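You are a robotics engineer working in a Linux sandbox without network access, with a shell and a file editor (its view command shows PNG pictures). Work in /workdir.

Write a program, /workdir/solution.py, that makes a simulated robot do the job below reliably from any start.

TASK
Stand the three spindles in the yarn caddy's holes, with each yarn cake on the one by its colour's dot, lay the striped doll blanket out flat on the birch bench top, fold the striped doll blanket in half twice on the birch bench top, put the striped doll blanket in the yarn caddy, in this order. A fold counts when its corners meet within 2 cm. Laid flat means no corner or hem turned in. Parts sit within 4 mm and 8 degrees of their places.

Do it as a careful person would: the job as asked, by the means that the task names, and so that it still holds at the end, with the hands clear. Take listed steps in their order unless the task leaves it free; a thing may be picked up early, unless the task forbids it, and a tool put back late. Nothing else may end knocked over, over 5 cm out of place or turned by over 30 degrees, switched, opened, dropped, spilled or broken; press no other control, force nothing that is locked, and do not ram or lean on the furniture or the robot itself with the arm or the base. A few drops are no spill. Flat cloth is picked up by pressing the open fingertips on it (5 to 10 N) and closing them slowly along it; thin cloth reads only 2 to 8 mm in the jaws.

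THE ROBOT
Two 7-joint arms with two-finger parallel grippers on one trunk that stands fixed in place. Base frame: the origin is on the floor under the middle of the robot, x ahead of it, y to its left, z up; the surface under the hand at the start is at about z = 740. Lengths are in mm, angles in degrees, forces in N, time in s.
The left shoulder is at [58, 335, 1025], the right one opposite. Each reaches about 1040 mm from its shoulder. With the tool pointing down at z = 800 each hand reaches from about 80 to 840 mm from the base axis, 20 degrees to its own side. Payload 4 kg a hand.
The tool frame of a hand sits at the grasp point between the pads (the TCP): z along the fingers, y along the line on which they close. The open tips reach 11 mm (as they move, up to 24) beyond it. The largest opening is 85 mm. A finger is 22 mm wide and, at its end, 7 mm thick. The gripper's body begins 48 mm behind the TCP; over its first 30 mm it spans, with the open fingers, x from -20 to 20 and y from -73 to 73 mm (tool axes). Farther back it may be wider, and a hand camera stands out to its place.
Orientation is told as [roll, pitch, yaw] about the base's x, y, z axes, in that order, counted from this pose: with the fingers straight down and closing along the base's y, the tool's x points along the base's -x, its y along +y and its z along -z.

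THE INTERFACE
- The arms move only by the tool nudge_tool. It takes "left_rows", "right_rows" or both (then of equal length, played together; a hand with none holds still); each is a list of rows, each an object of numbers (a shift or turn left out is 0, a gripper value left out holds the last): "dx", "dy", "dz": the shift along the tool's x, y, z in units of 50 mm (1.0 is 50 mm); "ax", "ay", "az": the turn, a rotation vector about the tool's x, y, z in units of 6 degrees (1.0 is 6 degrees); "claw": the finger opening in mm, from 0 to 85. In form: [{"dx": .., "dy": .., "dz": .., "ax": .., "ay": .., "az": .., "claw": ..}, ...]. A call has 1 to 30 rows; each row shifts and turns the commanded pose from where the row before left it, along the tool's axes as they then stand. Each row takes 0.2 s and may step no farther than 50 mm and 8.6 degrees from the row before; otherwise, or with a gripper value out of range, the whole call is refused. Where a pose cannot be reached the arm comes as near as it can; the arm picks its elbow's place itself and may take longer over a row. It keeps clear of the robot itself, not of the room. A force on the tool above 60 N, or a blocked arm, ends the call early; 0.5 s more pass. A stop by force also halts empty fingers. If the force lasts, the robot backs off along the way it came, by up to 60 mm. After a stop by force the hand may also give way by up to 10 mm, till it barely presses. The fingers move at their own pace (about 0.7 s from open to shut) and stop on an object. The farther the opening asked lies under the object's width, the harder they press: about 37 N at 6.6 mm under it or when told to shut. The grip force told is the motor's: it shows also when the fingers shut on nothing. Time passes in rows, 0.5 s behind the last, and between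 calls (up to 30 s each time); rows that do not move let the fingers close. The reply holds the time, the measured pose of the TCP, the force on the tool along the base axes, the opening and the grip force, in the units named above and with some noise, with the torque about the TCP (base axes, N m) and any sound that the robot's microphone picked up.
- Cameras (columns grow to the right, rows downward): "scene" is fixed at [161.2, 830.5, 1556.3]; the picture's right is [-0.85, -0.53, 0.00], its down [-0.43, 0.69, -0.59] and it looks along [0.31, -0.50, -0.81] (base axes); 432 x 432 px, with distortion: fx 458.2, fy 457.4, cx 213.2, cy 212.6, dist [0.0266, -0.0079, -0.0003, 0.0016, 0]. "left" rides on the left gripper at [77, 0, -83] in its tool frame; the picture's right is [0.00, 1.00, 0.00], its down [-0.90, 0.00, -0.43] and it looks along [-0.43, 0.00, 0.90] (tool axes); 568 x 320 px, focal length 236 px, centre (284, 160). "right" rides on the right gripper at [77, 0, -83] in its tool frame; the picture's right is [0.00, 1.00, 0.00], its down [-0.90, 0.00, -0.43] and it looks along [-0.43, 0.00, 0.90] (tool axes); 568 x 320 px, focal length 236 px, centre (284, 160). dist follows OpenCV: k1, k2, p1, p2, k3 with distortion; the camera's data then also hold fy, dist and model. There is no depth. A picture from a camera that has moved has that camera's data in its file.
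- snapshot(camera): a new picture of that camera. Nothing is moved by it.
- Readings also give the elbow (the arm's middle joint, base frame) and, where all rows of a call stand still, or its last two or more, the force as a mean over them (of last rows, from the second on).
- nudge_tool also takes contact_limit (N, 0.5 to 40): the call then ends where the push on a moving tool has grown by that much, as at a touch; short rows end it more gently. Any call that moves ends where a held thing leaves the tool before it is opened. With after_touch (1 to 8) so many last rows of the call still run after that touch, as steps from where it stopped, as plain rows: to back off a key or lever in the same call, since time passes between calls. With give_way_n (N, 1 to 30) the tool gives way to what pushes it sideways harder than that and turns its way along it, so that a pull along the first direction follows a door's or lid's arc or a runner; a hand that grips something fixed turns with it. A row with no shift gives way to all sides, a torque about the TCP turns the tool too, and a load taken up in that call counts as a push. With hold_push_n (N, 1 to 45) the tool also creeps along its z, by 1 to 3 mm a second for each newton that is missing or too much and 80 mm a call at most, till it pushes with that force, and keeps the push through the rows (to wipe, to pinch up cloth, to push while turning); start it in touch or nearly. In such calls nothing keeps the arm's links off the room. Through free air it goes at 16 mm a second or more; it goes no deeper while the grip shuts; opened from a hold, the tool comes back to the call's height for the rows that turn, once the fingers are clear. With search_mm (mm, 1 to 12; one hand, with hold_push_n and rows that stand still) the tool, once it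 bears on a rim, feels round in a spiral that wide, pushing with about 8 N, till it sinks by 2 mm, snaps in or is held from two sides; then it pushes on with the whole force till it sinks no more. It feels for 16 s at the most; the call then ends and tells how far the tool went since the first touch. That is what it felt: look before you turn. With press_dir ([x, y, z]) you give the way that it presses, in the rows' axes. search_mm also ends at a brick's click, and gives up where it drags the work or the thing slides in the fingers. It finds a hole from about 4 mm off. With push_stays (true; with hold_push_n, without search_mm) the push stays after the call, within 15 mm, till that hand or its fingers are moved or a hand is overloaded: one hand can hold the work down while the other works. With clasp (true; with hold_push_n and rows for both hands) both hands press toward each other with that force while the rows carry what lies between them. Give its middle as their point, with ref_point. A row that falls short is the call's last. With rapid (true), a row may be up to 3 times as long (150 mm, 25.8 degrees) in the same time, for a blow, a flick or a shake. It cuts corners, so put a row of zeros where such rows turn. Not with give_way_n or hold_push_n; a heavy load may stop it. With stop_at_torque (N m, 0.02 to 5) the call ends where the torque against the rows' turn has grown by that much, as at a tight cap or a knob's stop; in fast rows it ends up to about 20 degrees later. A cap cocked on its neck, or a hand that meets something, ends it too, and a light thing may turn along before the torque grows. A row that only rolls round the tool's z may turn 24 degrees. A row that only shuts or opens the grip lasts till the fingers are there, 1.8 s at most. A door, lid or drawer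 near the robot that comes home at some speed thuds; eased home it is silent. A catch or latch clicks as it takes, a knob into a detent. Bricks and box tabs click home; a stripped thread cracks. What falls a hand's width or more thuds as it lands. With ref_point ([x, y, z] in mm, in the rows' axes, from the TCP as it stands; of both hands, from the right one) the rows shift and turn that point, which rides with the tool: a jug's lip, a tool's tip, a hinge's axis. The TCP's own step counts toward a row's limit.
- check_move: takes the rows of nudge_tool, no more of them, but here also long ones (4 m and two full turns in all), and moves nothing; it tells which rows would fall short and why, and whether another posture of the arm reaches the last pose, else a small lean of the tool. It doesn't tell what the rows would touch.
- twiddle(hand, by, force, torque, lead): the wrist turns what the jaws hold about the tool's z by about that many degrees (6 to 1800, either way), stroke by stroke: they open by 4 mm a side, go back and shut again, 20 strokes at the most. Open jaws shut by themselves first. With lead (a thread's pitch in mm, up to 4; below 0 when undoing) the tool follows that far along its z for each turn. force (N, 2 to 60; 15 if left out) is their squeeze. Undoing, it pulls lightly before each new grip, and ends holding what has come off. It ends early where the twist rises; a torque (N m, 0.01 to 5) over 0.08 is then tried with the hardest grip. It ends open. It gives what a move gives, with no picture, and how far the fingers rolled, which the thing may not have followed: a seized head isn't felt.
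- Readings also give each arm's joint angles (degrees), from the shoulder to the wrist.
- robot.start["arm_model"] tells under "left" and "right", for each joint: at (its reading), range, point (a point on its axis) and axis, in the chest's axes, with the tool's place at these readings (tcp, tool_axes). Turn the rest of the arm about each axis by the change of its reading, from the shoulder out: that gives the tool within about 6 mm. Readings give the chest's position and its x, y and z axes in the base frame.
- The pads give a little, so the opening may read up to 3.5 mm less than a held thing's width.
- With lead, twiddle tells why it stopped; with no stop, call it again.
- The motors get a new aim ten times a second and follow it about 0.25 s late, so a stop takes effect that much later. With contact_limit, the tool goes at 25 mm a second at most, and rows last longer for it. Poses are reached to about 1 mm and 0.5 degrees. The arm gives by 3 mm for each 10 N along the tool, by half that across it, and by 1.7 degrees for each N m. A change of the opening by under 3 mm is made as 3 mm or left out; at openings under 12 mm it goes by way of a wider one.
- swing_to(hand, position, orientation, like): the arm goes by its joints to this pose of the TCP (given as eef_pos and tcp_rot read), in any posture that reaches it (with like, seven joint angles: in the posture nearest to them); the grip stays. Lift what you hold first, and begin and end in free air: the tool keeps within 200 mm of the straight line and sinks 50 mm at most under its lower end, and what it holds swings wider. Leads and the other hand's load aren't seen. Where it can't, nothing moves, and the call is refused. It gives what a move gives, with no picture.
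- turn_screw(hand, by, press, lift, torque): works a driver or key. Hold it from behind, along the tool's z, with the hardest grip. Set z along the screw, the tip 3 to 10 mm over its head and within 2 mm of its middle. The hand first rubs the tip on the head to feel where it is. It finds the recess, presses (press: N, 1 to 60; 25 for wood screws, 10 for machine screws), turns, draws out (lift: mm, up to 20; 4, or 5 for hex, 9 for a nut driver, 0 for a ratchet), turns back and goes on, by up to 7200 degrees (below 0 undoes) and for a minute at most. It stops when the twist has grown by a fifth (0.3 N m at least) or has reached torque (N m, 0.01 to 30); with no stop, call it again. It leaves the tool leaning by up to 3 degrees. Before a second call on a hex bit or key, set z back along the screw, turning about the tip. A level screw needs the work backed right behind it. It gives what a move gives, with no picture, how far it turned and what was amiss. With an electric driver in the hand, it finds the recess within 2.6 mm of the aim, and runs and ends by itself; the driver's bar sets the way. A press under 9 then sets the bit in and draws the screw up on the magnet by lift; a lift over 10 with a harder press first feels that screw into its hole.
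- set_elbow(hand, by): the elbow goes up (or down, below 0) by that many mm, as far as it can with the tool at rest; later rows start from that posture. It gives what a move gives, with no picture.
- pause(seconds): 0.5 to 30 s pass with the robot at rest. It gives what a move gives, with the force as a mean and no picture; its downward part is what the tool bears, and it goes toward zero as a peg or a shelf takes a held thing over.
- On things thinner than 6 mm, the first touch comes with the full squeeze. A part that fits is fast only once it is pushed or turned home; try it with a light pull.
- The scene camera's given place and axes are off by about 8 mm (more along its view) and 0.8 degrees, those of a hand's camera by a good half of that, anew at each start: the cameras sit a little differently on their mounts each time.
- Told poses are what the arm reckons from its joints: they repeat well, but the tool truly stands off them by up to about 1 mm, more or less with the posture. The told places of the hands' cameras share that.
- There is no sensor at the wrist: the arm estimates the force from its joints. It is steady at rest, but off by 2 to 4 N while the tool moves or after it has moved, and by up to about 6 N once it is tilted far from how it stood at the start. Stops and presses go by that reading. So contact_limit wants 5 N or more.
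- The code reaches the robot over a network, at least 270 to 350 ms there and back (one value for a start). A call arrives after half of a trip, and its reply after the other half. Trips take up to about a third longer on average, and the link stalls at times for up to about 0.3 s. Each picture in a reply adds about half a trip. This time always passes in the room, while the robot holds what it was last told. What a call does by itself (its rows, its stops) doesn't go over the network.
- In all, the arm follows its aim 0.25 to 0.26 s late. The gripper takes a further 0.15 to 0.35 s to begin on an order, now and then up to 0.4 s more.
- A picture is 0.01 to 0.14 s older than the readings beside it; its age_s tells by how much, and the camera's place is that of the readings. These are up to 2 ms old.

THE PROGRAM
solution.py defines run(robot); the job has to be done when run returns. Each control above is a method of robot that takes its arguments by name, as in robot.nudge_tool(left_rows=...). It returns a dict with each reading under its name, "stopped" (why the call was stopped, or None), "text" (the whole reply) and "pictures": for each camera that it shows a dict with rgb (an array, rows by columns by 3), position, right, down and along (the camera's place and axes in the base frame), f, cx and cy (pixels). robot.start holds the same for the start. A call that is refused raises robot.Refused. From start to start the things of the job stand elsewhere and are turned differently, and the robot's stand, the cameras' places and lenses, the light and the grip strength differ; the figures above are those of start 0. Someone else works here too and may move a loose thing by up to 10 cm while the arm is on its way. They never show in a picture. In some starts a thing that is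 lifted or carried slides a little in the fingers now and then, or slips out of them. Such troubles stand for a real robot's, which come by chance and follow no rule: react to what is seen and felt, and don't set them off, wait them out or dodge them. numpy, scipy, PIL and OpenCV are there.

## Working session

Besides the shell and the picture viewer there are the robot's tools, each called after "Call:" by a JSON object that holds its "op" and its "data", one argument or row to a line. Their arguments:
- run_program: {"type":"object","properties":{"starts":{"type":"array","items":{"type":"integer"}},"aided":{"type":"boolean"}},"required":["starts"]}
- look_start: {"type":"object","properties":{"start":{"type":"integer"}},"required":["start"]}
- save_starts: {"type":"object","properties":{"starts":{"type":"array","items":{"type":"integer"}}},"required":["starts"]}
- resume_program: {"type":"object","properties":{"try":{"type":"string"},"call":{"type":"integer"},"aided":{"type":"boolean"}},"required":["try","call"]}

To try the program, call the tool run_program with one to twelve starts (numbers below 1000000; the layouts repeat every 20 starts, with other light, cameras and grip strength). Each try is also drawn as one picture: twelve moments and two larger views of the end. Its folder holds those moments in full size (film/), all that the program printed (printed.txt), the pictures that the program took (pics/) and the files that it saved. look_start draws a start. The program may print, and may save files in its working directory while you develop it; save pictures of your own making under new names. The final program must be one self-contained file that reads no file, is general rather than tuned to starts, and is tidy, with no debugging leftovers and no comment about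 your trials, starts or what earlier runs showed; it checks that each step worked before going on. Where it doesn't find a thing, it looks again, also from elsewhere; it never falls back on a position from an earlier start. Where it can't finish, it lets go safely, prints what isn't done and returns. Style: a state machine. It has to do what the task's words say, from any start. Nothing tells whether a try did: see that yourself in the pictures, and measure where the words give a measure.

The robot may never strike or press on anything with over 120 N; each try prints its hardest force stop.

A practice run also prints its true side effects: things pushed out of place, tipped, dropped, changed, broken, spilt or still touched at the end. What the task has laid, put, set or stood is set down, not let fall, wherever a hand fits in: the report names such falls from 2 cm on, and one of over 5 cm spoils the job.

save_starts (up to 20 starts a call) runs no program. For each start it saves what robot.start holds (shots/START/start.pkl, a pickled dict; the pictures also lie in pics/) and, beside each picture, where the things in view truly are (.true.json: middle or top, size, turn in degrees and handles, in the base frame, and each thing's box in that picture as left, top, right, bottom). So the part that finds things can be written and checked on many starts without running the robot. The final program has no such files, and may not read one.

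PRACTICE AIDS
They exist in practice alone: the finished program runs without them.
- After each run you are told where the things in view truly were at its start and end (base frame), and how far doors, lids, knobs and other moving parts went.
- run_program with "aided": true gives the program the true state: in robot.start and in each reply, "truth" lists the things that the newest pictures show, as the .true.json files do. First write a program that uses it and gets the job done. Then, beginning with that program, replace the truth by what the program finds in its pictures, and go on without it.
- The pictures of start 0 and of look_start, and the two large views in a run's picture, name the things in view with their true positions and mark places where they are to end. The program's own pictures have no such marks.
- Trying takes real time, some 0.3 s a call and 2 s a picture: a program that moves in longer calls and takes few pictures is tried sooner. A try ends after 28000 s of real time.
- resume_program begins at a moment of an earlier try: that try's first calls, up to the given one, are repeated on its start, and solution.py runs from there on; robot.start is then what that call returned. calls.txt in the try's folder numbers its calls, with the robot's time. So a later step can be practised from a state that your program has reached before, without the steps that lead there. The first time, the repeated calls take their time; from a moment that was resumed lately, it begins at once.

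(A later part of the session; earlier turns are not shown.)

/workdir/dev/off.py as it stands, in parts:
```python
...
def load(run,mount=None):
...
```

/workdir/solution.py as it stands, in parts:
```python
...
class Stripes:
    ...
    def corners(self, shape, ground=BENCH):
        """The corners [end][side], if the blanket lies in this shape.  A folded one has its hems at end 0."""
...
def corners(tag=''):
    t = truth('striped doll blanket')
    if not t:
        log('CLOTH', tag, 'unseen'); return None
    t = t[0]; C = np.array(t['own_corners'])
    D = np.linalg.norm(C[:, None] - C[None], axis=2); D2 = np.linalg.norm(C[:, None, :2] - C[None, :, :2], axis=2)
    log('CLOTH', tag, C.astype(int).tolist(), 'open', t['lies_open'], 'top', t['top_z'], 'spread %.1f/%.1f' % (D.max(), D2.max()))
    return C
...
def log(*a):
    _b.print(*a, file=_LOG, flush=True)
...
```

```bash
cd /workdir; cat src/e_cloth.py src/f_blanket.py src/g_job.py
```

```text
# ---------------------------------------------------------------- the blanket in pictures

BLANKET_LENGTH, BLANKET_WIDTH, STRIPE = 337.0, 275.0, 37.5
CRUMPLED, FLAT, HALVED, QUARTERED, STOWED = range(5)
# For each shape: the height of its rim, its least and greatest size across and along the stripes, its blue
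# stripes, and how much of a corner may be rounded off.
SHAPES = {FLAT: (3.0, (328, 346), (267, 284), 2, 7.0),
          HALVED: (9.0, (158, 180), (268, 292), 1, 14.0),
          QUARTERED: (16.0, (158, 186), (128, 160), 1, 22.0),
          STOWED: (16.0, (150, 186), (120, 160), 1, 25.0)}


def grown(mask, cells):
    return cv2.distanceTransform((~mask).astype(np.uint8), cv2.DIST_L2, 5) <= cells


def blobs(mask, least):
    """The connected parts of a mask that have some least number of cells, largest first."""
    _, labels, stats, _ = cv2.connectedComponentsWithStats(mask.astype(np.uint8))
    sizes = stats[1:, cv2.CC_STAT_AREA]
    return [labels == index + 1 for index in np.argsort(-sizes) if sizes[index] >= least]


class Stripes:
    """The blanket as a view shows it on a level: its pink and blue stripes, and the cloth that they span.

    Colours within the outline of some other thing, given as points on it, are left out.
    """

    def __init__(self, view, middle, level, other):
        self.view, self.middle, self.level, self.other = view, middle, level, other
        self.plan = plan = Plan(view, middle, level, 380)
        red, green, blue = np.moveaxis(cv2.GaussianBlur(plan.log, (0, 0), 1), -1, 0)
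        allowed = plan.seen.astype(np.uint8)
        outline = view.on_level(view.pixels(other), level)[:, :2] - plan.points[0, 0]
        cv2.fillConvexPoly(allowed, cv2.convexHull(outline[:, ::-1].astype(np.int32)), 0)
        least = np.where(plan.rgb[..., 2] > 240, 0.2, 0.42)
        rosy = red - 2 * green + blue > least
        pink, blue = (sum(blobs(mask & (allowed > 0), 120), np.zeros_like(rosy))
                      for mask in (rosy & (red > blue - 0.15), ~rosy & (blue - red > least)))
        parts = blobs(~grown(~grown(pink | blue, 32), 30), 4000)
        self.cloth = next((part for part in parts if (part & pink).sum() > 800), np.zeros_like(pink))
        self.pink, self.blue = pink & self.cloth, blue & self.cloth
        self.found = bool(self.cloth.any())
        self.whole = self.found and bool(plan.seen[grown(self.cloth, 6)].all())
        self.points = plan.points[self.pink | self.blue]

    def centre(self):
        return (self.points.min(0) + self.points.max(0)) / 2

    def covers(self, mask, points):
        return self.plan.read(mask.astype(np.uint8), points) > 0.5

    def has_moved(self, view):
        """Whether a newer view shows the stripes elsewhere, as far as both views see the same ground."""
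        now = Stripes(view, self.middle, self.level, self.other)
        both = self.plan.seen & now.plan.seen
        old, new = ((stripes.pink | stripes.blue) & both for stripes in (self, now))
        strays = (old & ~grown(new, 14)).sum() + (new & ~grown(old, 14)).sum()
        log('   moved?', old.sum(), new.sum(), strays)  #DBG
        return strays > 400 + 0.3 * old.sum()

    def corners(self, shape, ground=BENCH):
        """The corners [end][side], if the blanket lies in this shape.  A folded one has its hems at end 0."""
        height, across_range, along_range, blue_stripes, rounding = SHAPES[shape]
        seen = Stripes(self.view, self.middle, ground + height, self.other)
        stripes = blobs(seen.blue, 1500)
        if not seen.whole or len(stripes) != blue_stripes:
            return None
        along = np.linalg.eigh(np.cov(seen.plan.points[stripes[0]].T))[1][:, 1]
        axes = np.array([left_of(along), along])
        across = seen.points @ axes[0]
        if np.median(seen.plan.points[stripes[0]] @ axes[0]) < (across.min() + across.max()) / 2:
            axes[0] *= -1
        own = seen.points @ axes.T
        corners, cut = np.zeros((2, 2, 2)), []
        for end, side in itertools.product((0, 1), repeat=2):
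            outward = own * [2 * end - 1, 2 * side - 1]
            near = outward[np.linalg.norm(outward - outward[outward.sum(1).argmax()], axis=1) < 42]
            corner = np.percentile(near, 99, axis=0)
            cut.append(np.linalg.norm(near - corner, axis=1).min())
            corners[end, side] = corner * [2 * end - 1, 2 * side - 1] @ axes
        acrosses = np.r_[np.linalg.norm(corners[0] - corners[1], axis=1), np.ptp(own[:, 0])]
        alongs = np.r_[np.linalg.norm(corners[:, 0] - corners[:, 1], axis=1), np.ptp(own[:, 1])]
        filled = min(stripe.sum() for stripe in stripes) / (STRIPE * alongs[-1])
        log('   shape', shape, 'across', acrosses, 'along', alongs, 'cut', np.array(cut), 'filled %.2f' % filled)  #DBG
        self.rough = corners  #DBG
        fits = all(low <= size <= high for sizes, (low, high) in ((acrosses, across_range), (alongs, along_range))
                   for size in sizes)
        return corners if fits and max(cut) < rounding and filled > 0.7 else None

    def hems(self):
        """Stretches of pink hem with bare ground beside them, best first; the cloth lies to their left."""
        stretches = []
        for stripe in blobs(self.pink, 1200):
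            cells = cv2.findContours(stripe.astype(np.uint8), cv2.RETR_EXTERNAL, cv2.CHAIN_APPROX_NONE)[0][0][:, 0]
            line = ndimage.gaussian_filter1d(self.plan.points[cells[:, 1], cells[:, 0]], 3, axis=0, mode='wrap')
            way = np.r_[0, np.cumsum(np.linalg.norm(np.diff(line, axis=0), axis=1))]
            line = np.stack([np.interp(np.arange(way[-1]), way, axis) for axis in line.T], 1)
            ahead, behind = (np.arctan2(*(sign * (np.roll(line, -sign * 14, 0) - line)).T[::-1]) for sign in (1, -1))
            bend = abs(wrap(np.degrees(ahead - behind)))
            sharp = (bend > 52) & (bend == ndimage.maximum_filter1d(bend, 21, mode='wrap'))
            inward = np.c_[-np.sin(ahead) - np.sin(behind), np.cos(ahead) + np.cos(behind)] / 2
            free = ndimage.median_filter(~self.covers(self.cloth, line - 14 * inward), 15, mode='wrap') & ~sharp
            order = np.roll(np.arange(len(line)), -free.argmin())
            for run, in ndimage.find_objects(ndimage.label(free[order])[0]):
                picked = order[run]
                if len(picked) > 55 and self.covers(self.pink, (line + 23 * inward)[picked]).mean() > 0.5:
                    open_behind = self.covers(self.blue, (line + 2.5 * STRIPE * inward)[picked]).mean()
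                    stretches.append((len(picked) * (1 + open_behind), line[picked]))
        return [line for _, line in sorted(stretches, key=lambda stretch: -stretch[0])]

    def clutter(self):
        """Points where something lies on the bench, told by its having a warmer hue than the wood."""
        plan = Plan(self.view, self.middle, BENCH, 520, 4)
        warmth = cv2.blur(plan.log[..., 0] - plan.log[..., 2], (3, 3))
        plain = plan.seen & (plan.rgb.max(-1) < 245) & ~self.covers(grown(self.cloth, 8), plan.points)
        odd = plain & (warmth > np.median(warmth[plain]) + 0.3)
        return plan.points[sum(blobs(odd, 60), np.zeros_like(odd))]


# ---------------------------------------------------------------- spreading, folding and stowing the blanket

FAR_HEM = 665.0            # both hands reach the whole blanket when its far hem lies here
BLANKET_SEARCH = ((450, 80), (450, -150), (480, 300), (650, 100), (450, 550))
FOLD_SHIFT = 7.0           # the inner layer needs less cloth round the second crease, so it is laid aside by this
PACKET_WIDTH, PACKET_THICKNESS, PACKET_BITE = 142.0, 12.0, 46.0
HEMS_BEFORE_MIDDLE, STOW_OPENING = 68.0, 40.0
MOST_LEAN = 28.0
CARRY_HEIGHT = 1010.0
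# Ways of the fingertips as (distance, height over the ground), the distance counted from where the edge is to end.
LAY_WAY = ((280, 235), (350, 345), (346, 326), (310, 290), (262, 210), (180, 115), (87, 37), (27, 21))
FIRST_FOLD_WAY = ((297, 56), (247, 116), (172, 141), (107, 121), (66, 71), (53, 41), (51, 24))
SECOND_FOLD_WAY = ((233, 46), (193, 86), (138, 106), (83, 91), (46, 56), (32, 26))
# Ways of the inner fingertip with the folded blanket, the distance counted inward from its hems.
LIFT_WAY = ((51, 45), (86, 105), (155, 180))
STOW_WAY = ((124, 165), (114, 119), (50, 45), (20, 26), (35, 4))
LEAVE_WAY = ((5, 29), (5, 110))


class Nip:
    """How a hand takes an edge of cloth: one fingertip pins it, a bite inside the edge, and the other sweeps it up.

    The side is 1 where the hand's camera is to the left of the outward direction, else -1.  On thick cloth the
    hand leans outward, so that the outer fingertip still reaches the ground.
    """

    def __init__(self, hand, edge, outward, side, bite=34.0, thickness=0.0, tilt=0.0, ground=BENCH):
        self.hand, self.edge, self.outward, self.side = hand, np.array(edge, float), unit(outward), side
        self.bite, self.thickness, self.tilt, self.ground = bite, thickness, tilt, ground
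        self.heading = bearing(outward) + 90 * side
        self.widest, self.press = (bite + 10, -1) if thickness else (bite + 8, 1)

    def pose(self, inward, height, opening=5.0):
        """The pose with the inner fingertip so far inside the edge, and the outer one so high over the ground."""
        lean = min(math.asin(min(1, self.thickness / (opening + 6.5))), math.radians(MOST_LEAN))
        place = at(self.edge - inward * self.outward, self.ground + height + (opening + 6.5) * math.sin(lean))
        inner_tip = np.array([0, -self.side * opening / 2, tip_reach(opening)])
        return holding(inner_tip, place, self.heading, self.tilt, self.side * math.degrees(lean))

    def ready(self, height):
        return self.pose(self.bite, height, self.widest)

    def along(self, way):
        return [self.pose(inward, height, self.thickness) for inward, height in way]

    def closing(self):
        return [np.r_[self.pose(self.bite, self.press, opening), opening if opening > 8 else 0]
                for opening in np.r_[np.arange(self.widest - 4, 11, -4), 6]]


class BlanketWork:
    """The states that spread the blanket, fold it twice and lay it in the caddy's tray."""

    def __init__(self, body, eyes, caddy_work):
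        self.body, self.eyes, self.caddy_work = body, eyes, caddy_work
        self.shape, self.stowed = CRUMPLED, False
        self.place = np.array(BLANKET_SEARCH[0], float)
        self.stripes = self.corners = None
        self.misses = 0
        self.way_down = {}

    def undone(self):
        return [step for step, done in (('lay the blanket out flat', self.shape >= FLAT),
                                        ('fold it in half twice', self.shape == QUARTERED),
                                        ('put it in the caddy', self.stowed)) if not done]

    def start(self):
        return self.survey

    def look(self, place, distance=500):
        self.body.park('right')
        target = at(place - [distance / 14, 0], BENCH)
        view = self.eyes.look_at('left', target, distance, -bearing(place - self.body.chain['left'].base))
        return Stripes(view, place, BENCH + 6, self.caddy_work.caddy.top_gear())

    def survey(self):
        """Find the blanket, see how it lies and choose what comes next."""
        for place in (self.place, *np.array(BLANKET_SEARCH, float)):
            stripes = self.look(place)
            if stripes.found:
                break
        else:
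            raise Setback('the blanket does not show')
        if not stripes.whole or norm(stripes.centre() - place) > 70:
            stripes = self.look(stripes.centre(), 540)
        if not stripes.found:
            raise Setback('the blanket does not show')
        self.stripes, self.place = stripes, stripes.centre()
        log('survey', self.place, stripes.whole, [len(hem) for hem in stripes.hems()]); corners()  #DBG
        caddy = self.caddy_work.caddy
        if caddy.beyond(stripes.points).min() < 0:
            self.stowed = (self.shape == QUARTERED and caddy.in_tray(stripes.points).mean() > 0.995
                           and stripes.corners(STOWED, TRAY_FLOOR) is not None)
            log('STOWED', self.stowed, caddy.in_tray(stripes.points).mean(), caddy.own(stripes.points).min(0), caddy.own(stripes.points).max(0))  #DBG
            if self.stowed:
                return None
            self.shape = CRUMPLED
            return self.spread
        for shape in range(min(self.shape + 1, QUARTERED), CRUMPLED, -1):
            self.corners = stripes.corners(shape)
            if self.corners is not None:
                log('SHAPE', shape, self.corners.reshape(4, 2).round().astype(int).tolist())  #DBG
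                self.shape = shape
                return {FLAT: self.fold_once, HALVED: self.fold_twice, QUARTERED: self.stow}[shape]
        self.shape = CRUMPLED
        return self.spread

    # ---- holding cloth

    def in_reach(self, nip):
        return (min(self.body.chain[nip.hand].ease(nip.ready(height)) for height in (0, 100)) > 4
                and hand_clearance(nip.ready(0), nip.widest, self.caddy_work.obstacles()) > 3)

    def pinch(self, nips):
        """Take edges of the cloth, after a last look whether it still lies as it did."""
        body, hands = self.body, [nip.hand for nip in nips]
        for nip in nips:
            body.travel(nip.hand, nip.ready(100), opening=nip.widest)
        if self.stripes.has_moved(self.eyes.look('left')):
            raise Setback('the blanket has been moved')
        body.go_both({nip.hand: [nip.ready(25)] for nip in nips})
        if body.move({nip.hand: [nip.ready(nip.press)] for nip in nips}, pace=5, contact_limit=22):
            for nip in nips:
                nip.ground += max(0, body.aim[nip.hand][2] - nip.ready(2)[2])
        self.way_down = {hand: [body.aim[hand]] for hand in hands}
        body.go_both({nip.hand: nip.closing() for nip in nips})
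        body.grip(0, *hands)
        if min(body.opening(hand) for hand in hands) < 2.2:
            raise Setback('the fingers have missed the cloth')

    def release(self, opening, aside):
        """Open the hands, shift them aside while they do, and lift them."""
        body, hands = self.body, list(self.way_down)
        self.way_down = {}
        body.move({hand: [np.r_[shifted(body.aim[hand], at(aside * share, 0)), opening * share]
                          for share in (0.25, 0.5, 0.75, 1, 1, 1)] for hand in hands})
        body.go_both({hand: [shifted(body.aim[hand], 80 * UP)] for hand in hands})

    def let_go(self):
        """Put down what the hands still hold."""
        if self.way_down:
            self.body.move(self.way_down, pace=25)
            self.release(50, np.zeros(2))
        for hand in HANDS:
            self.body.rise(hand, max(0, 850 - self.body.aim[hand][2]))
        return self.survey

    # ---- spreading

    def lane(self):
        """How far to the left the flat blanket keeps best clear of the other things."""
        points = np.vstack([self.stripes.clutter(), self.caddy_work.caddy.solid()[:, :2]])
        beside = points[abs(points[:, 0] - FAR_HEM + BLANKET_LENGTH / 2) < BLANKET_LENGTH / 2 + 45, 1]
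        lanes = np.arange(-80, 181, 5.0)
        room = np.min(abs(beside - lanes[:, None]) - BLANKET_WIDTH / 2, axis=1, initial=45)
        lane = lanes[np.argmax(room - 0.1 * abs(lanes - np.clip(self.place[1], 50, 120)))]
        log('   lane', lane, room.max())  #DBG
        return lane

    def holds(self):
        """Ways to take the crumpled blanket, best first: the nips, and the length of hem between them."""
        floor_at = self.caddy_work.caddy.floor_at

        def nip_on(hem, index, hand, side, tilt=0.0):
            outward = -left_of(hem[index + 16] - hem[index - 16])
            return Nip(hand, hem[index], outward, side, tilt=tilt, ground=floor_at(hem[index]))

        hems = self.stripes.hems()
        for hem in (hem for hem in hems if len(hem) > 210):
            first, second = HANDS if hem[0, 1] > hem[-1, 1] else HANDS[::-1]
            for sides in ((-1, 1), (1, 1), (-1, -1)):
                nips = [nip_on(hem, 40, first, sides[0], -6), nip_on(hem, len(hem) - 41, second, sides[1], -6)]
                if norm(nips[0].edge - nips[1].edge) > (130 if sides == (-1, 1) else 185) and all(map(self.in_reach, nips)):
                    yield nips, len(hem) - 81
                    break
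        singles = [[nip_on(hem, index, hand, side) for hand in HANDS for side in (1, -1)]
                   for hem in hems for index in (24, len(hem) - 25)]
        for angle in (180, 90, 270, 0):
            edge = self.stripes.points[(self.stripes.points @ toward(angle)).argmax()] - 14 * toward(angle)
            singles.append([Nip(hand, edge, toward(angle), side, ground=floor_at(edge)) for hand in HANDS for side in (1, -1)])
        for choices in singles:
            nip = next(filter(self.in_reach, choices), None)
            if nip:
                yield [nip], 0

    def spread(self):
        """Lift the blanket by a hem till it hangs free, and draw it out over the bench."""
        body, lane = self.body, self.lane()
        holds = list(itertools.islice(self.holds(), self.misses + 1))
        if not holds:
            raise Setback('the blanket is out of reach')
        nips, span = holds[self.misses % len(holds)]
        log('   hold', [(nip.hand, nip.edge, round(nip.heading)) for nip in nips], span)  #DBG
        self.misses += 1
        self.pinch(nips)
        ways = {}
        for nip in nips:
            y = lane + (span / 2 if nip.hand == 'left' else -span / 2)
            heading = math.copysign(90, wrap(nip.heading))
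            ways[nip.hand] = [pose([FAR_HEM - back, y, BENCH + 24 + height * (1 if span else 1.2)], heading, nip.tilt)
                              for back, height in LAY_WAY]
        self.way_down = {hand: way[4:] for hand, way in ways.items()}
        body.go_both({hand: [at_height(body.aim[hand], 850), *way[:2]] for hand, way in ways.items()}, pace=25)
        body.go_both({hand: way[2:] for hand, way in ways.items()}, pace=25)
        self.release(56, np.array([30.0, 0.0]))
        self.place, self.misses = np.array([FAR_HEM - BLANKET_LENGTH / 2, lane]), 0
        return self.survey

    # ---- folding

    def fold(self, nips, ends, way, flick):
        """Carry edges over to where they are to end.  Returns False where that is out of reach."""
        ways = {nip.hand: [pose(at(end + back * unit(nip.edge - end), BENCH + 24 + height), nip.heading)
                           for back, height in way] for nip, end in zip(nips, ends)}
        if not all(self.in_reach(nip) and self.body.chain[nip.hand].ease(ways[nip.hand][-1]) > 4 for nip in nips):
            return False
        self.pinch(nips)
        self.way_down = {nip.hand: [ways[nip.hand][2], ways[nip.hand][0], nip.pose(27, 21)] for nip in nips}
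        self.body.go_both(ways, pace=25)
        self.release(60, flick * unit(ends[0] - nips[0].edge))
        return True

    def fold_once(self):
        """Lay the far hem on the near one."""
        near, far = (pair[np.argsort(-pair[:, 1])] for pair in self.corners[np.argsort(self.corners[..., 0].sum(1))])
        leftward = unit(far[0] - far[1])
        insets = np.array([-14 * leftward, 14 * leftward])
        nips = [Nip(hand, edge, -left_of(leftward), 1) for hand, edge in zip(HANDS, far + insets)]
        if leftward[1] < 0.8 or not self.fold(nips, near + insets - FOLD_SHIFT * leftward, FIRST_FOLD_WAY, 25):
            return self.spread
        self.place = (3 * near + far).mean(0) / 4
        return self.survey

    def fold_twice(self):
        """Seen from the hems, lay the left half on the right one."""
        leftward = left_of(self.corners[1].sum(0) - self.corners[0].sum(0))
        right, left = np.argsort(self.corners.sum(0) @ leftward)
        leftward, edge = unit(self.corners[1, left] - self.corners[1, right]), self.corners[:, left].mean(0)
        nip = Nip('left', edge - FOLD_SHIFT / 2 * leftward, leftward, -1)
        if not self.fold([nip], [edge - BLANKET_WIDTH * leftward + 2 * left_of(leftward)], SECOND_FOLD_WAY, 0):
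            return self.spread
        self.place = edge - 0.75 * BLANKET_WIDTH * leftward
        return self.survey

    # ---- stowing

    @staticmethod
    def packet_nip(corner, inward, side, ground):
        """The nip on the hems of the folded blanket, given the corner where they all meet."""
        return Nip('left', corner + 64 * left_of(inward), -inward, side, PACKET_BITE, PACKET_THICKNESS, ground=ground)

    def ways_to_stow(self, take):
        """Nips at which the blanket can be set down in the tray, each with its worth."""
        chain, caddy, points = self.body.chain['left'], self.caddy_work.caddy, self.caddy_work.obstacles()
        lift = take.along(LIFT_WAY)
        if not self.in_reach(take) or min(map(chain.ease, lift)) < 4:
            return
        for quarter, aside in itertools.product(range(4), (0, -25, 25)):
            inward = toward(caddy.angle + 90 * quarter)
            corner = caddy.point(0, TRAY_MIDDLE) - HEMS_BEFORE_MIDDLE * inward + (aside - PACKET_WIDTH / 2) * left_of(inward)
            put = self.packet_nip(corner, inward, take.side, TRAY_FLOOR)
            way = put.along(STOW_WAY)
            room = hand_clearance(way[-1], STOW_OPENING, points)
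            ease = min(map(chain.ease, (at_height(way[0], CARRY_HEIGHT), *way[::2]))) if room > 2 else 0
            if ease > 4:
                turn = abs(wrap(chain.twist(way[0])) - wrap(chain.twist(lift[-1])))
                yield min(ease, 18) + min(room, 10) - turn / 20 - abs(aside) / 5, put

    def stow(self):
        """Take the folded blanket by its hems and lay it in the tray."""
        body = self.body
        self.caddy_work.locate()
        inward = unit(self.corners[1].sum(0) - self.corners[0].sum(0))
        corner = min(self.corners[0], key=lambda corner: corner @ left_of(inward))
        takes = [self.packet_nip(corner, inward, side, BENCH) for side in (1, -1)]
        plans = [(worth, take, put) for take in takes for worth, put in self.ways_to_stow(take)]
        if not plans:
            return self.spread
        worth, take, put = max(plans, key=lambda plan: plan[0])
        log('   stow plan %.0f' % worth, take.side, round(wrap(bearing(-put.outward) - self.caddy_work.caddy.angle)), self.caddy_work.caddy.own(put.edge))  #DBG
        self.pinch([take])
        corners('pinched')  #DBG
        self.way_down = {'left': take.along(STOW_WAY)}
        body.go('left', *take.along(LIFT_WAY), pace=25)
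        way = put.along(STOW_WAY)
        body.travel('left', way[0], CARRY_HEIGHT, pace=25)
        self.eyes.look('left'); corners('carried')  #DBG
        if body.opening('left') < PACKET_THICKNESS - 4:
            raise Setback('the blanket has slipped')
        self.way_down = {'left': way[1:]}
        self.place = self.caddy_work.caddy.point(0, TRAY_MIDDLE)
        body.go('left', *way[1:], pace=25)
        self.way_down = {}
        body.grip(STOW_OPENING, 'left')
        body.go('left', *[np.r_[stop, 50] for stop in put.along(LEAVE_WAY)], pace=25)
        return self.survey


# ---------------------------------------------------------------- the job

MOST_STATES = 70


def carry_out(work):
    """The state machine: each state returns the next, or None once the work is done.  Returns whether it is."""
    state = work.start
    for _ in range(MOST_STATES):
        log('STATE', getattr(state, 'func', state).__name__)  #DBG
        try:
            state = state()
        except Setback as setback:
            log('SETBACK', setback)  #DBG
            print(f'Setback: {setback}')
            state = work.let_go
        if state is None:
            return True
    with contextlib.suppress(Setback):
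        work.let_go()
    return False


def run(robot):
    body = Body(robot)
    eyes = Eyes(body)
    caddy_work = CaddyWork(body, eyes)
    blanket_work = BlanketWork(body, eyes, caddy_work)
    # The caddy comes once more at the end, to see that its parts are still in place.
    for work in (caddy_work, blanket_work, caddy_work):
        if not carry_out(work):
            break
    for hand in HANDS:
        with contextlib.suppress(Setback):
            body.park(hand)
    undone = caddy_work.undone() + blanket_work.undone()
    print(f'Not done: {"; ".join(undone)}.' if undone else 'The job is done.')
```

```bash
cd /workdir; cat src/z_dev.py dev/lay.py dev/r6.py; cat dev/sl.sh dev/lg.sh dev/st.py dev/fs.py dev/pk.py dev/two.py; ls runs | tail -30
```

```text
# ======== development only
import time as _time, pickle as _pickle, builtins as _b
np.set_printoptions(precision=1, suppress=True, linewidth=220)
_LOG = open('log.txt', 'w')
def log(*a):
    _b.print(*a, file=_LOG, flush=True)
class _Proxy:
    def __init__(s, r):
        s._r = r; s.Refused = r.Refused; s.start = dict(r.start); s.n = 0; s.t0 = _time.time(); s.last = r.start; s.truth = r.start.get('truth'); s.shots = []
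        if 'left_eef_pos' not in s.start: s.start.update(r.pause(seconds=0.5)); s.last = s.start
        s.start.setdefault('arm_model', _ARM); s.start.setdefault('chest position', [0, 0, 1024.7])
    def __getattr__(s, name):
        def call(**kw):
            t = _time.time()
            try: out = getattr(s._r, name)(**kw)
            except s._r.Refused as e:
                log('   !! refused', name, str(e)[:200]); raise
            s.n += 1
            if 'truth' in out: s.truth = out['truth']
            if 'left_eef_pos' in out:
                s.last = out
                hs = [h for h in HANDS if h + '_rows' in kw or kw.get('hand') == h] or ['left']
                for h in hs:
                    ax = Rotation.from_euler('xyz', out[h + '_tcp_rot'], degrees=True).as_matrix() @ TOLD_ZERO
                    log('   #%d %s %s' % (s.n, name[:5], h[0]), pose_from(out[h + '_eef_pos'], ax), 'F', np.array(out[h + '_force']), 'o', out[h + '_opening'], round(out[h + '_finger_force']),
                        'q', np.round(out[h + '_joint angles']).astype(int), 't%.0f/%.0f' % (out['t'], _time.time() - s.t0), (out['stopped'] or '')[:150], 'SHORT' if 'out of reach' in out['text'] else '',
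                        *[l[:200] for l in out['text'].split('\n') if 'sound' in l.lower() or 'heard' in l.lower()])
            elif name == 'snapshot':
                log('   #%d snap %s' % (s.n, kw['camera']))
                c = kw['camera']
                s.shots.append(dict(n=s.n, camera=c, truth=out.get('truth'), **{k: s.last.get(c + '_' + k) for k in ('eef_pos', 'tcp_rot', 'opening')}))
                _pickle.dump(s.shots, open('shots.pkl', 'wb'))
            return out
        return call
_run = run
def run(robot):
    global PX
    PX = _Proxy(robot)
    try: _run(PX)
    except Exception:
        import traceback; log(traceback.format_exc()); _b.print(traceback.format_exc()[-600:])
def truth(name):
    return [t if 'blanket' in name else (t['centre'], t['yaw'], t['tilt']) for t in (PX.truth or []) if t['name'] == name and 'centre' in t]
_ARM = {'left': {'at': [-17.81, 12.12, 21.39, 85.73, -4.41, 82.93, -140.68], 'range': [[-175.0, 175.0], [-126.0, 126.0], [-175.0, 175.0], [2.0, 145.0], [-175.0, 175.0], [-117.0, 117.0], [-175.0, 175.0]], 'point': [[60.0, 330.0, -128.4], [58.4, 335.1, 0.0], [98.5, 354.7, 205.7], [144.5, 363.3, 410.9], [308.6, 489.3, 384.9], [390.0, 555.8, 372.0], [390.2, 555.8, 204.5]], 'axis': [[0.0, 0.0, -1.0], [-0.3058, 0.9521, 0.0], [0.1999, 0.0642, 0.9777], [-0.6243, 0.7774, 0.0766], [0.7679, 0.6287, -0.1223], [-0.6335, 0.7738, 0.0003], [0.0004, 0.0007, -1.0]], 'slides': [False, False, False, False, False, False, False], 'tcp': [390.3, 555.9, 62.5], 'tool_axes': [[-1.0, 0.0003, -0.0004], [0.0003, 1.0, 0.0007], [0.0004, 0.0007, -1.0]]}, 'right': {'at': [53.64, 29.46, 1.87, 76.62, -0.92, 74.01, 128.25], 'range': [[-175.0, 175.0], [-126.0, 126.0], [-175.0, 175.0], [2.0, 145.0], [-175.0, 175.0], [-117.0, 117.0], [-175.0, 175.0]], 'point': [[60.0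, -330.0, -128.4], [64.3, -333.2, 0.0], [130.8, -253.7, 183.2], [187.1, -166.4, 366.3], [306.1, -5.2, 308.5], [369.0, 74.8, 279.2], [368.8, 74.7, 111.7]], 'axis': [[0.0, 0.0, 1.0], [-0.8053, 0.5928, 0.0], [-0.2915, -0.396, -0.8707], [-0.788, 0.6154, -0.0161], [-0.595, -0.7546, 0.2767], [-0.7854, 0.619, -0.0007], [0.0002, 0.0014, 1.0]], 'slides': [False, False, False, False, False, False, False], 'tcp': [368.8, 74.5, -30.3], 'tool_axes': [[-1.0, -0.0002, 0.0002], [-0.0002, 1.0, -0.0014], [-0.0002, -0.0014, -1.0]]}}
_LAY = np.array([[402.0, 552.0], [523.0, 506.0], [507.0, 618.0], [451.0, 430.0], [543.0, 541.0], [446.0, 404.0], [443.0, 621.0], [497.0, 607.0], [487.0, 428.0], [346.0, 404.0], [477.0, 448.0], [390.0, 425.0], [385.0, 526.0], [484.0, 517.0], [458.0, 474.0], [498.0, 452.0], [479.0, 493.0], [472.0, 537.0], [440.0, 425.0], [440.0, 475.0]])
def layout():
    c = [t for t in PX.start['truth'] if t['name'] == 'yarn caddy' and 'centre' in t][0]['centre']
    return int(np.linalg.norm(_LAY - c[:2], axis=1).argmin())
def corners(tag=''):
    t = truth('striped doll blanket')
    if not t:
        log('CLOTH', tag, 'unseen'); return None
    t = t[0]; C = np.array(t['own_corners'])
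    D = np.linalg.norm(C[:, None] - C[None], axis=2); D2 = np.linalg.norm(C[:, None, :2] - C[None, :, :2], axis=2)
    log('CLOTH', tag, C.astype(int).tolist(), 'open', t['lies_open'], 'top', t['top_z'], 'spread %.1f/%.1f' % (D.max(), D2.max()))
    return C
def run(robot):
    body = Body(robot); eyes = Eyes(body)
    last = np.array([423.8, -55.3]); d = toward(-4.3 + 90); end = last - 32 * d
    body.travel('right', pose([175, -60, 890], 10, 62), 950)
    def P(back, h, roll, o=7):
        return holding(np.array([0, o / 2, tip_reach(o)]), at(end + back * d, BENCH + h), -4.3, 0, roll)
    for w in ((230, 46, 5), (190, 86, 20), (135, 106, 35), (80, 91, 48), (45, 56, 48), (31, 24, 48)):
        body.go('left', P(*w), pace=25)
        robot.snapshot(camera='right'); corners('%d' % w[0])
    body.go('left', *[np.r_[P(31, 24, 48, o), o] for o in (16, 24, 32, 40, 48, 56, 56, 56)]); robot.snapshot(camera='right'); corners('open')
    body.go('left', P(-10, 34, 40, 56), P(-10, 90, 20, 56), pace=25); robot.snapshot(camera='right'); corners('away')
#!/bin/bash
# states only
W=${W:-170} dev/lg.sh $1 'snap\|spindle?\|cake?\|stands?\|sits?\|hole [012]\|^ #\|moved?\|lane\|track\|^parts\|STATE survey\|STATE let_go\|STATE start\|STATE inspect' | sed -e 's/; the commanded.*//' -e 's/stopped in row//' -e 's/the force on the tool changed/touch/'
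#!/bin/bash
# usage: lg.sh rundir [grep -v pattern]
sed -e 's/\.0\b//g' -e 's/  */ /g' -e 's/\[ /[/g' -e 's/ \]/]/g' -e 's/array//g' -e 's/np.float64//g' -e 's/\(\.[0-9][0-9]\)[0-9]*/\1/g' $1/log.txt | grep -v "${2:-snap\|spindle?\|cake?}" | cut -c1-${W:-200}
import sys,re,json,numpy as np
def C(l): return np.array(json.loads(l[l.index('[['):l.index(']]')+2]),float)
def sp(P):
    D=P[:,None]-P[None]; return '%.0f/%.0f'%(np.linalg.norm(D,axis=2).max(),np.linalg.norm(D[...,:2],axis=2).max())
for d in sys.argv[1:]:
    L=open(d+'/log.txt').read().split('\n'); last=None; cad=0
    for i,l in enumerate(L):
        if l.startswith('caddy '): cad=float(l.split(']')[1].split()[0])
        if l.startswith('CLOTH  [['): last=C(l)
        if l.startswith('SHAPE 3'): q=C(l); n=(q[2]+q[3]-q[0]-q[1]); n/=np.linalg.norm(n); before=last; o=np.argsort(before[:,2])
        if 'stow plan' in l: a=np.radians(cad+float(l.split()[4])); n2=np.array([np.cos(a),np.sin(a)])
        if l.startswith('STOWED'):
            def rel(P,n,g):
                R=np.c_[(P[o,:2]-P[o,:2].mean(0))@np.array([[-n[1],n[0]],n]).T,P[o,2]-g]
                return ' '.join('(%3d %3d %2d)'%tuple(r) for r in R.round())+' '+sp(P)
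            print(d[9:],rel(before,n,740),' -> ',rel(last,n2,746),l.split()[1])
import sys,re,json,numpy as np
# fold statistics
for d in sys.argv[1:]:
    L=open(d+'/log.txt').read().split('\n'); st=None
    for l in L:
        if l.startswith('STATE fold'): st=l.split()[1]
        if l.startswith('SETBACK') and st: print(d[5:],st,l[:90]); st=None
        if st and l.startswith('CLOTH') and '[[' in l:
            C=np.array(json.loads(l[l.index('[['):l.index(']]')+2]),float)
            if st=='fold_once':
                o=np.argsort(C[:,1]); s=''
                for pair in (o[:2],o[2:]):
                    a,b=C[pair][np.argsort(C[pair,2])]; s+=' '+str((b-a).astype(int).tolist())
                print(d[5:],'f1',s,end=' ')
            else:
                C=C[np.argsort(C[:,2])]; print('| f2',(C[1:]-C[0]).astype(int).tolist(),l.split()[-1],end='')
            st=None
    print()
exec(open('/workdir/dev/bl.py').read())
# usage: pk.py run:call ...   top-down crops of the first snapshot after a call
ims=[]
for a in sys.argv[2:]:
    r,*ns=a.split(':'); vs=views('/workdir/runs/'+r)
    for n in ns:
        v=[v for v in vs if v.n>=int(n)][0]
        c=np.array(v.t['centre']) if v.t else np.array([500,80,0])
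        p=Plan(v,c,c[2] if v.t else 750,int(sys.argv[1]),int(sys.argv[1])/160); im=p.rgb.astype(np.uint8).copy()
        if v.C is not None:
            for k in v.C: cv2.circle(im,px(p,v.on_level(v.pixels(k),c[2])),3,(0,255,0),1)
        im=im[::-1,::-1].copy(); cv2.putText(im,r[9:]+':%d'%v.n,(3,12),0,.45,(255,255,255)); ims.append(im)
tile(ims,cols=4)
exec(open('/workdir/dev/plan.py').read().split("if __name__")[0])
body,w,S,K,T=setup(0)
def spheres(ch,tool):
    q=ch.solve(tool)
    if q is None: return None
    _,_,p,_=ch.forward(q); A=axes_of(tool)
    out=[np.c_[np.linspace(p[1],p[3],9),np.full(9,55)],np.c_[np.linspace(p[3],p[5],8),np.full(8,50)]]
    own=np.array([(0,0,-260,46),(0,0,-210,46),(0,0,-160,46),(50,0,-142,36),(-8,0,-105,46),(72,0,-95,28),(0,0,-55,28),(0,0,0,20)],float)
    return np.vstack(out+[np.c_[tool[:3]+own[:,:3]@A.T,own[:,3]]])
def gap(L,R):
    a,b=spheres(body.chain['left'],L),spheres(body.chain['right'],R)
    if a is None or b is None: return -99
    return (np.linalg.norm(a[:,None,:3]-b[None,:,:3],axis=2)-a[:,None,3]-b[None,:,3]).min()
for near in ('right','left'):
  for tn,tf in ((0,0),(-6,0),(-6,-6),(-12,-6),(-12,0),(0,-12)):
    s=''
    for y,z in ((240,765),(240,815),(170,765),(170,815),(100,900),(-20,790),(-90,790),(-90,860)):
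        N=pose([345,y,z],180,tn); F=pose([483,y,z],0,tf)
        L,R=(F,N) if near=='right' else (N,F)
        s+=' (g%3d e%3d %3d)'%(gap(L,R),body.chain['left'].ease(L),body.chain['right'].ease(R))
    print(near,'%3d %3d'%(tn,tf),s)
024_start6
024_start7
024_start9
025_start1
025_start10
025_start11
025_start13
025_start14
025_start17
025_start18
025_start19
025_start3
025_start5
025_start8
025_start9
026_start100
026_start101
026_start102
026_start103
026_start104
026_start105
026_start106
026_start107
026_start108
026_start109
026_start110
026_start111
027_start110
028_start110
029_start110
```

```bash
cd /workdir; cat dev/plan.py dev/bl.py; ls shots | head -30; ls shots/3 shots/3/pics; cat shots/3/pics/*scene*.true.json | head -c 1500
```

```text
exec(open('/workdir/dev/off.py').read())
class R: 
    Refused=Exception
def setup(n):
    r=R(); r.start=pickle.load(open(f'/workdir/shots/{n}/start.pkl','rb'))
    body=Body(r); w=CaddyWork(body,None)
    T=json.load(open(f'/workdir/shots/{n}/pics/000_scene.true.json'))['things']
    for cam in ('left','right'):
        T+=json.load(open(f'/workdir/shots/{n}/pics/000_{cam}.true.json'))['things']
    top=[t for t in T if t['name']=='yarn caddy' and 'top' in t][0]
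    cen=[t for t in T if t['name']=='yarn caddy' and 'centre' in t][0]
    ang=bearing(np.array(cen['centre'][:2])-top['top'][:2])-90
    ang=top['yaw']+180*round(wrap(ang-top['yaw'])/180)
    w.caddy=Caddy(np.array(top['top'][:2])-TRAY_MIDDLE*toward(ang+90),ang,COLOURS)
    def uniq(name):
        o=[]
        for t in T:
            if t['name']==name and all(norm(np.array(t['centre'])-u['centre'])>5 for u in o): o.append(t)
        return o
    return body,w,uniq('caddy spindle'),uniq('yarn cake'),T
if __name__=='__main__':
  for n in map(int,sys.argv[1:]):
    body,w,S,K,T=setup(n); t0=time.time()
    K.sort(key=lambda t:w.caddy.own(np.array(t['centre']))[0])
    out=[]
    for flip in (0,180):
        w.spindle_in=[False]*3; w.cake_on=[False]*3
        w.spindles=[(np.array(t['centre'],float),t['yaw']+flip) for t in S]
        w.cakes={c:np.array(t['centre'])+20*UP for c,t in zip(COLOURS,K)}
        s=''
        try:
            while w.spindles:
                m,a=w.choose_spindle(); g,end=w.spindle_grasp(m,a)
                s+=' [r%.0f e%.0f'%(hand_clearance(g,SPINDLE_OPENING,w.obstacles(m)),body.chain['left'].ease(g))
                w.spindles=[x for x in w.spindles if x[0] is not m]
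                i,h=w.choose_hole(end)
                seat=holding(end,at(w.caddy.hole(i),BLOCK_TOP-TENON_LENGTH),h,80)
                s+=' ->%d h%d r%.0f e%.0f]'%(i,h,hand_clearance(seat,SPINDLE_OPENING,w.obstacles()),body.chain['left'].ease(seat))
                w.spindle_in[i]=True
        except Setback as e: s+=' FAIL '+str(e)
        print(n,len(S),len(K),'ang %.0f'%w.caddy.angle,flip,s,'%.1fs'%(time.time()-t0))
    w.spindle_in=[True]*3; w.spindles=[]; s=''
    try:
        while w.cakes:
            i,tilt,h=w.choose_cake(); top=w.cakes[COLOURS[i]]; g=pose(top-5*UP,h,tilt)
            s+=' [%d t%d r%.0f e%.0f'%(i,tilt,hand_clearance(g,CAKE_OPENING,w.obstacles(top)),body.chain['left'].ease(g))
            w.cakes.pop(COLOURS[i])
            ways=list(w.ways_to_hold(at(w.caddy.hole(i),810),tilt)); s+=' %d ways %.0f]'%(len(ways),max(ways)[0]); w.cake_on[i]=True
    except Setback as e: s+=' FAIL '+str(e)
    print('     cakes',s,'%.1fs'%(time.time()-t0))
exec(open('/workdir/dev/off.py').read())
import re
def mount_of(run):
    l=[x for x in open(run+'/log.txt') if x.startswith('caddy ')][-1]
    nums=lambda s:[float(x) for x in re.findall(r'-?\d+\.?\d*',s)]
    a=nums(l[:l.index('mount')]); m=np.array(nums(l[l.index('mount'):l.index('miss')])); o=np.array(nums(l[l.index('offset'):]))
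    return Caddy(a[:2],a[2],('pink','cream','blue')),m,o
def views(run):
    caddy,m,o=mount_of(run); vs=load(run,{'left':m,'right':np.zeros(6)})
    for v in vs:
        v.told_place-=o; v.correct(m); v.caddy=caddy
        t=[t for t in (v.truth or []) if 'blanket' in t['name']]; v.C=np.array(t[0]['own_corners']) if t else None; v.t=t[0] if t else None
    return vs
def px(plan,p,k=1): 
    c=(np.asarray(p)[:2]-plan.points[0,0])@plan.axes.T/plan.scale*k
    return int(round(c[1])),int(round(c[0]))
0
1
10
11
12
13
14
15
16
17
18
19
2
3
4
5
6
7
8
9
shots/3:
pics
start.pkl

shots/3/pics:
000_left.json
000_left.png
000_left.true.json
000_right.json
000_right.png
000_right.true.json
000_scene.json
000_scene.png
000_scene.true.json
{"time_s": 0.0, "things": [{"name": "caddy spindle", "centre": [554.0, 400.0, 752.0], "size": [11.0, 11.0, 85.0], "yaw": 108.0, "tilt": 90, "foot_top_z": [746.0, 757.0], "box": [343, 188, 380, 196]}, {"name": "yarn cake", "centre": [446.0, 428.0, 766.0], "size": [54.0, 51.0, 40.0], "yaw": -72.0, "tilt": 0, "foot_top_z": [746.0, 786.0], "box": [312, 155, 336, 178]}, {"name": "caddy spindle", "centre": [535.0, 457.0, 752.0], "size": [11.0, 11.0, 85.0], "yaw": 108.0, "tilt": 90, "foot_top_z": [746.0, 757.0], "box": [343, 172, 380, 180]}, {"name": "yarn cake", "centre": [422.0, 505.0, 766.0], "size": [54.0, 51.0, 40.0], "yaw": -72.0, "tilt": 0, "foot_top_z": [746.0, 786.0], "box": [315, 135, 337, 157]}, {"name": "caddy spindle", "centre": [517.0, 514.0, 752.0], "size": [11.0, 11.0, 85.0], "yaw": 108.0, "tilt": 90, "foot_top_z": [746.0, 757.0], "box": [344, 156, 379, 165]}, {"name": "yarn cake", "centre": [471.0, 352.0, 766.0], "size": [54.0, 51.0, 40.0], "yaw": -72.0, "tilt": 0, "foot_top_z": [746.0, 786.0], "box": [310, 176, 334, 200]}, {"name": "striped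 doll blanket", "centre": [397.0, 20.0, 765.0], "corners": [[303.0, -66.0, 749.0], [344.0, -126.0, 744.0], [457.0, 49.0, 743.0], [416.0, 117.0, 776.0]], "top_z": 812.0, "own_corners": [[412.0, 1.0, 743.0], [412.0, 110.0, 743.0], [352.0, 86.0, 758.0], [327.0, -106.0, 743.0]], "lies_open": 0.26, "box": [165, 240, 269, 325]}, {"name": "birch bench top", "top": [585.0, 305.0, 740.0], "size": [1230.0, 780.0], "yaw": -90.0}, {"name": "
```

```bash
cd /workdir; cat > dev/final.sh <<'E'
#!/bin/bash
cd /workdir; cat src/[a-w]_*.py | grep -v '#DBG$' > solution.py; python3 -m py_compile solution.py; grep -n 'log(\|corners(' solution.py | grep -v 'np.log\|def corners\|\.corners(' 
E
chmod +x dev/final.sh; dev/final.sh; wc solution.py; ls runs/026_start103 runs/026_start103/pics | head -40
```

```text
 1495  8573 73901 solution.py
runs/026_start103:
calls.txt
film
film.png
log.txt
pics
printed.txt
shots.pkl
solution.py

runs/026_start103/pics:
000_left.json
000_left.png
000_right.json
000_right.png
000_scene.json
000_scene.png
004_left.json
004_left.png
007_left.json
007_left.png
009_left.json
009_left.png
014_left.json
014_left.png
017_left.json
017_left.png
019_left.json
019_left.png
022_left.json
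022_left.png
032_left.json
032_left.png
037_left.json
037_left.png
042_left.json
042_left.png
045_left.json
045_left.png
048_left.json
```

Call:
{"op": "run_program", "data": {
  "starts": [120]
}}

```text
start 120: the program ran to its end; ended at 822 s after 337 calls; force stops 0; side effects: none; picture: runs/030_start120/film.png
truly, at the start (base frame, mm): caddy spindle middle [491.0, 494.0, 752.0], turned 91.0 degrees; yarn cake middle [397.0, 552.0, 766.0], turned -89.0 degrees; caddy spindle middle [490.0, 554.0, 752.0], turned 91.0 degrees; yarn cake middle [395.0, 632.0, 766.0], turned -89.0 degrees; caddy spindle middle [489.0, 614.0, 752.0], turned 91.0 degrees; yarn cake middle [398.0, 472.0, 766.0], turned -89.0 degrees; striped doll blanket middle [447.0, 171.0, 765.0], its own corners [[462.0, 152.0, 743.0], [462.0, 260.0, 743.0], [402.0, 236.0, 758.0], [377.0, 44.0, 743.0]], 26% lying open; birch bench top top [635.0, 455.0, 740.0], turned -90.0 degrees; yarn caddy top [446.0, 553.0, 746.0], turned 91.0 degrees; yarn caddy middle [402.0, 552.0, 756.0], turned 91.0 degrees; orange jumper middle [663.0, -137.0, 769.0], its own corners (two of the hem, then the upper outer ends) [[769.0, -144.0, 744.0], [565.0, -207.0, 743.0], [609.0, -148.0, 743.0], [660.0, -86.0, 743.0]], the middle of its top edge [694.0, -191.0, 741.0], 17% lying open
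truly, at the end (base frame, mm): caddy spindle middle [282.0, 630.0, 793.0], turned -131.0 degrees; yarn cake middle [285.0, 470.0, 790.0], turned -89.0 degrees; caddy spindle middle [283.0, 551.0, 793.0], turned -154.0 degrees; yarn cake middle [283.0, 550.0, 790.0], turned -89.0 degrees; caddy spindle middle [285.0, 470.0, 793.0], turned 40.0 degrees; yarn cake middle [281.0, 631.0, 790.0], turned -59.0 degrees; striped doll blanket middle [450.0, 545.0, 760.0], its own corners [[516.0, 467.0, 749.0], [516.0, 465.0, 753.0], [507.0, 468.0, 764.0], [504.0, 465.0, 749.0]], 25% lying open; yarn caddy top [446.0, 553.0, 746.0], turned 91.0 degrees; yarn caddy middle [402.0, 552.0, 756.0], turned 91.0 degrees
Setback: a move ended early: out of reach
Setback: a move ended early: out of reach
The job is done.
```

```bash
cd /workdir; cat dev/mont.py dev/off.py; python3 - <<'E'
import cv2,glob,numpy as np,json
ims=[]
for s in range(100,112):
    f=sorted(glob.glob(f'runs/026_start{s}/pics/*_left.png'))[1]
    im=cv2.imread(f); T=json.load(open(f'shots/{s-100}/pics/000_scene.true.json'))['things']
    b=[t for t in T if 'bench' in t['name']][0]
    cv2.putText(im,'%d end %d'%(s,b['top'][1]+615),(200,20),0,.7,(0,0,255),2); ims.append(cv2.resize(im,None,fx=.7,fy=.7))
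cv2.imwrite('tmp/m.png',np.vstack([np.hstack(ims[i:i+3]) for i in range(0,12,3)]))
E
```

```text
import sys
from PIL import Image, ImageDraw
def mont(files, out, cols=2, scale=1.0):
    ims=[Image.open(f).convert('RGB') for f in files]
    w=max(i.width for i in ims); h=max(i.height for i in ims)
    w=int(w*scale); h=int(h*scale)
    rows=(len(ims)+cols-1)//cols
    M=Image.new('RGB',(w*cols,h*rows))
    for k,(i,f) in enumerate(zip(ims,files)):
        i=i.resize((int(i.width*scale),int(i.height*scale)),Image.LANCZOS)
        ImageDraw.Draw(i).text((3,3),f.split('/')[-1],fill=(255,0,0))
        M.paste(i,((k%cols)*w,(k//cols)*h))
    M.save(out)
if __name__=='__main__':
    mont(sys.argv[4:], sys.argv[1], int(sys.argv[2]), float(sys.argv[3]))
import pickle,json,glob,time,sys,os
for _f in sorted(glob.glob('/workdir/src/[a-y]_*.py')): exec(open(_f).read())
np.set_printoptions(precision=1,suppress=True,linewidth=200)
def log(*a): pass
def load(run,mount=None):
    shots=pickle.load(open(run+'/shots.pkl','rb')); files=[f for f in sorted(glob.glob(run+'/pics/*.png')) if '/000_' not in f]
    files=files[-len(shots):]
    out=[]
    for s,f in zip(shots,files):
        d=json.load(open(f[:-4]+'.json')); d['rgb']=cv2.imread(f)[...,::-1]
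        if s['camera']=='scene': continue
        ax=Rotation.from_euler('xyz',s['tcp_rot'],degrees=True).as_matrix()@TOLD_ZERO
        v=View(d,pose_from(s['eef_pos'],ax),s['opening'],np.zeros(6) if mount is None else mount[s['camera']]); v.file=f; v.hand=s['camera']; v.truth=s['truth']; v.n=s['n']; out.append(v)
    return out
def tile(ims,out='/workdir/tmp/m.png',cols=4,h=None):
    ims=[np.clip(i,0,255).astype(np.uint8) for i in ims]
    ims=[np.dstack([i]*3) if i.ndim==2 else i for i in ims]
    if h: ims=[cv2.resize(i,(int(i.shape[1]*h/i.shape[0]),h),interpolation=cv2.INTER_AREA if h<i.shape[0] else cv2.INTER_LINEAR) for i in ims]
    H=max(i.shape[0] for i in ims); W=max(i.shape[1] for i in ims); R=-(-len(ims)//cols)
    M=np.zeros((R*H,cols*W,3),np.uint8)
    for k,i in enumerate(ims): M[k//cols*H:k//cols*H+i.shape[0],k%cols*W:k%cols*W+i.shape[1]]=i
    cv2.imwrite(out,M[...,::-1])
```

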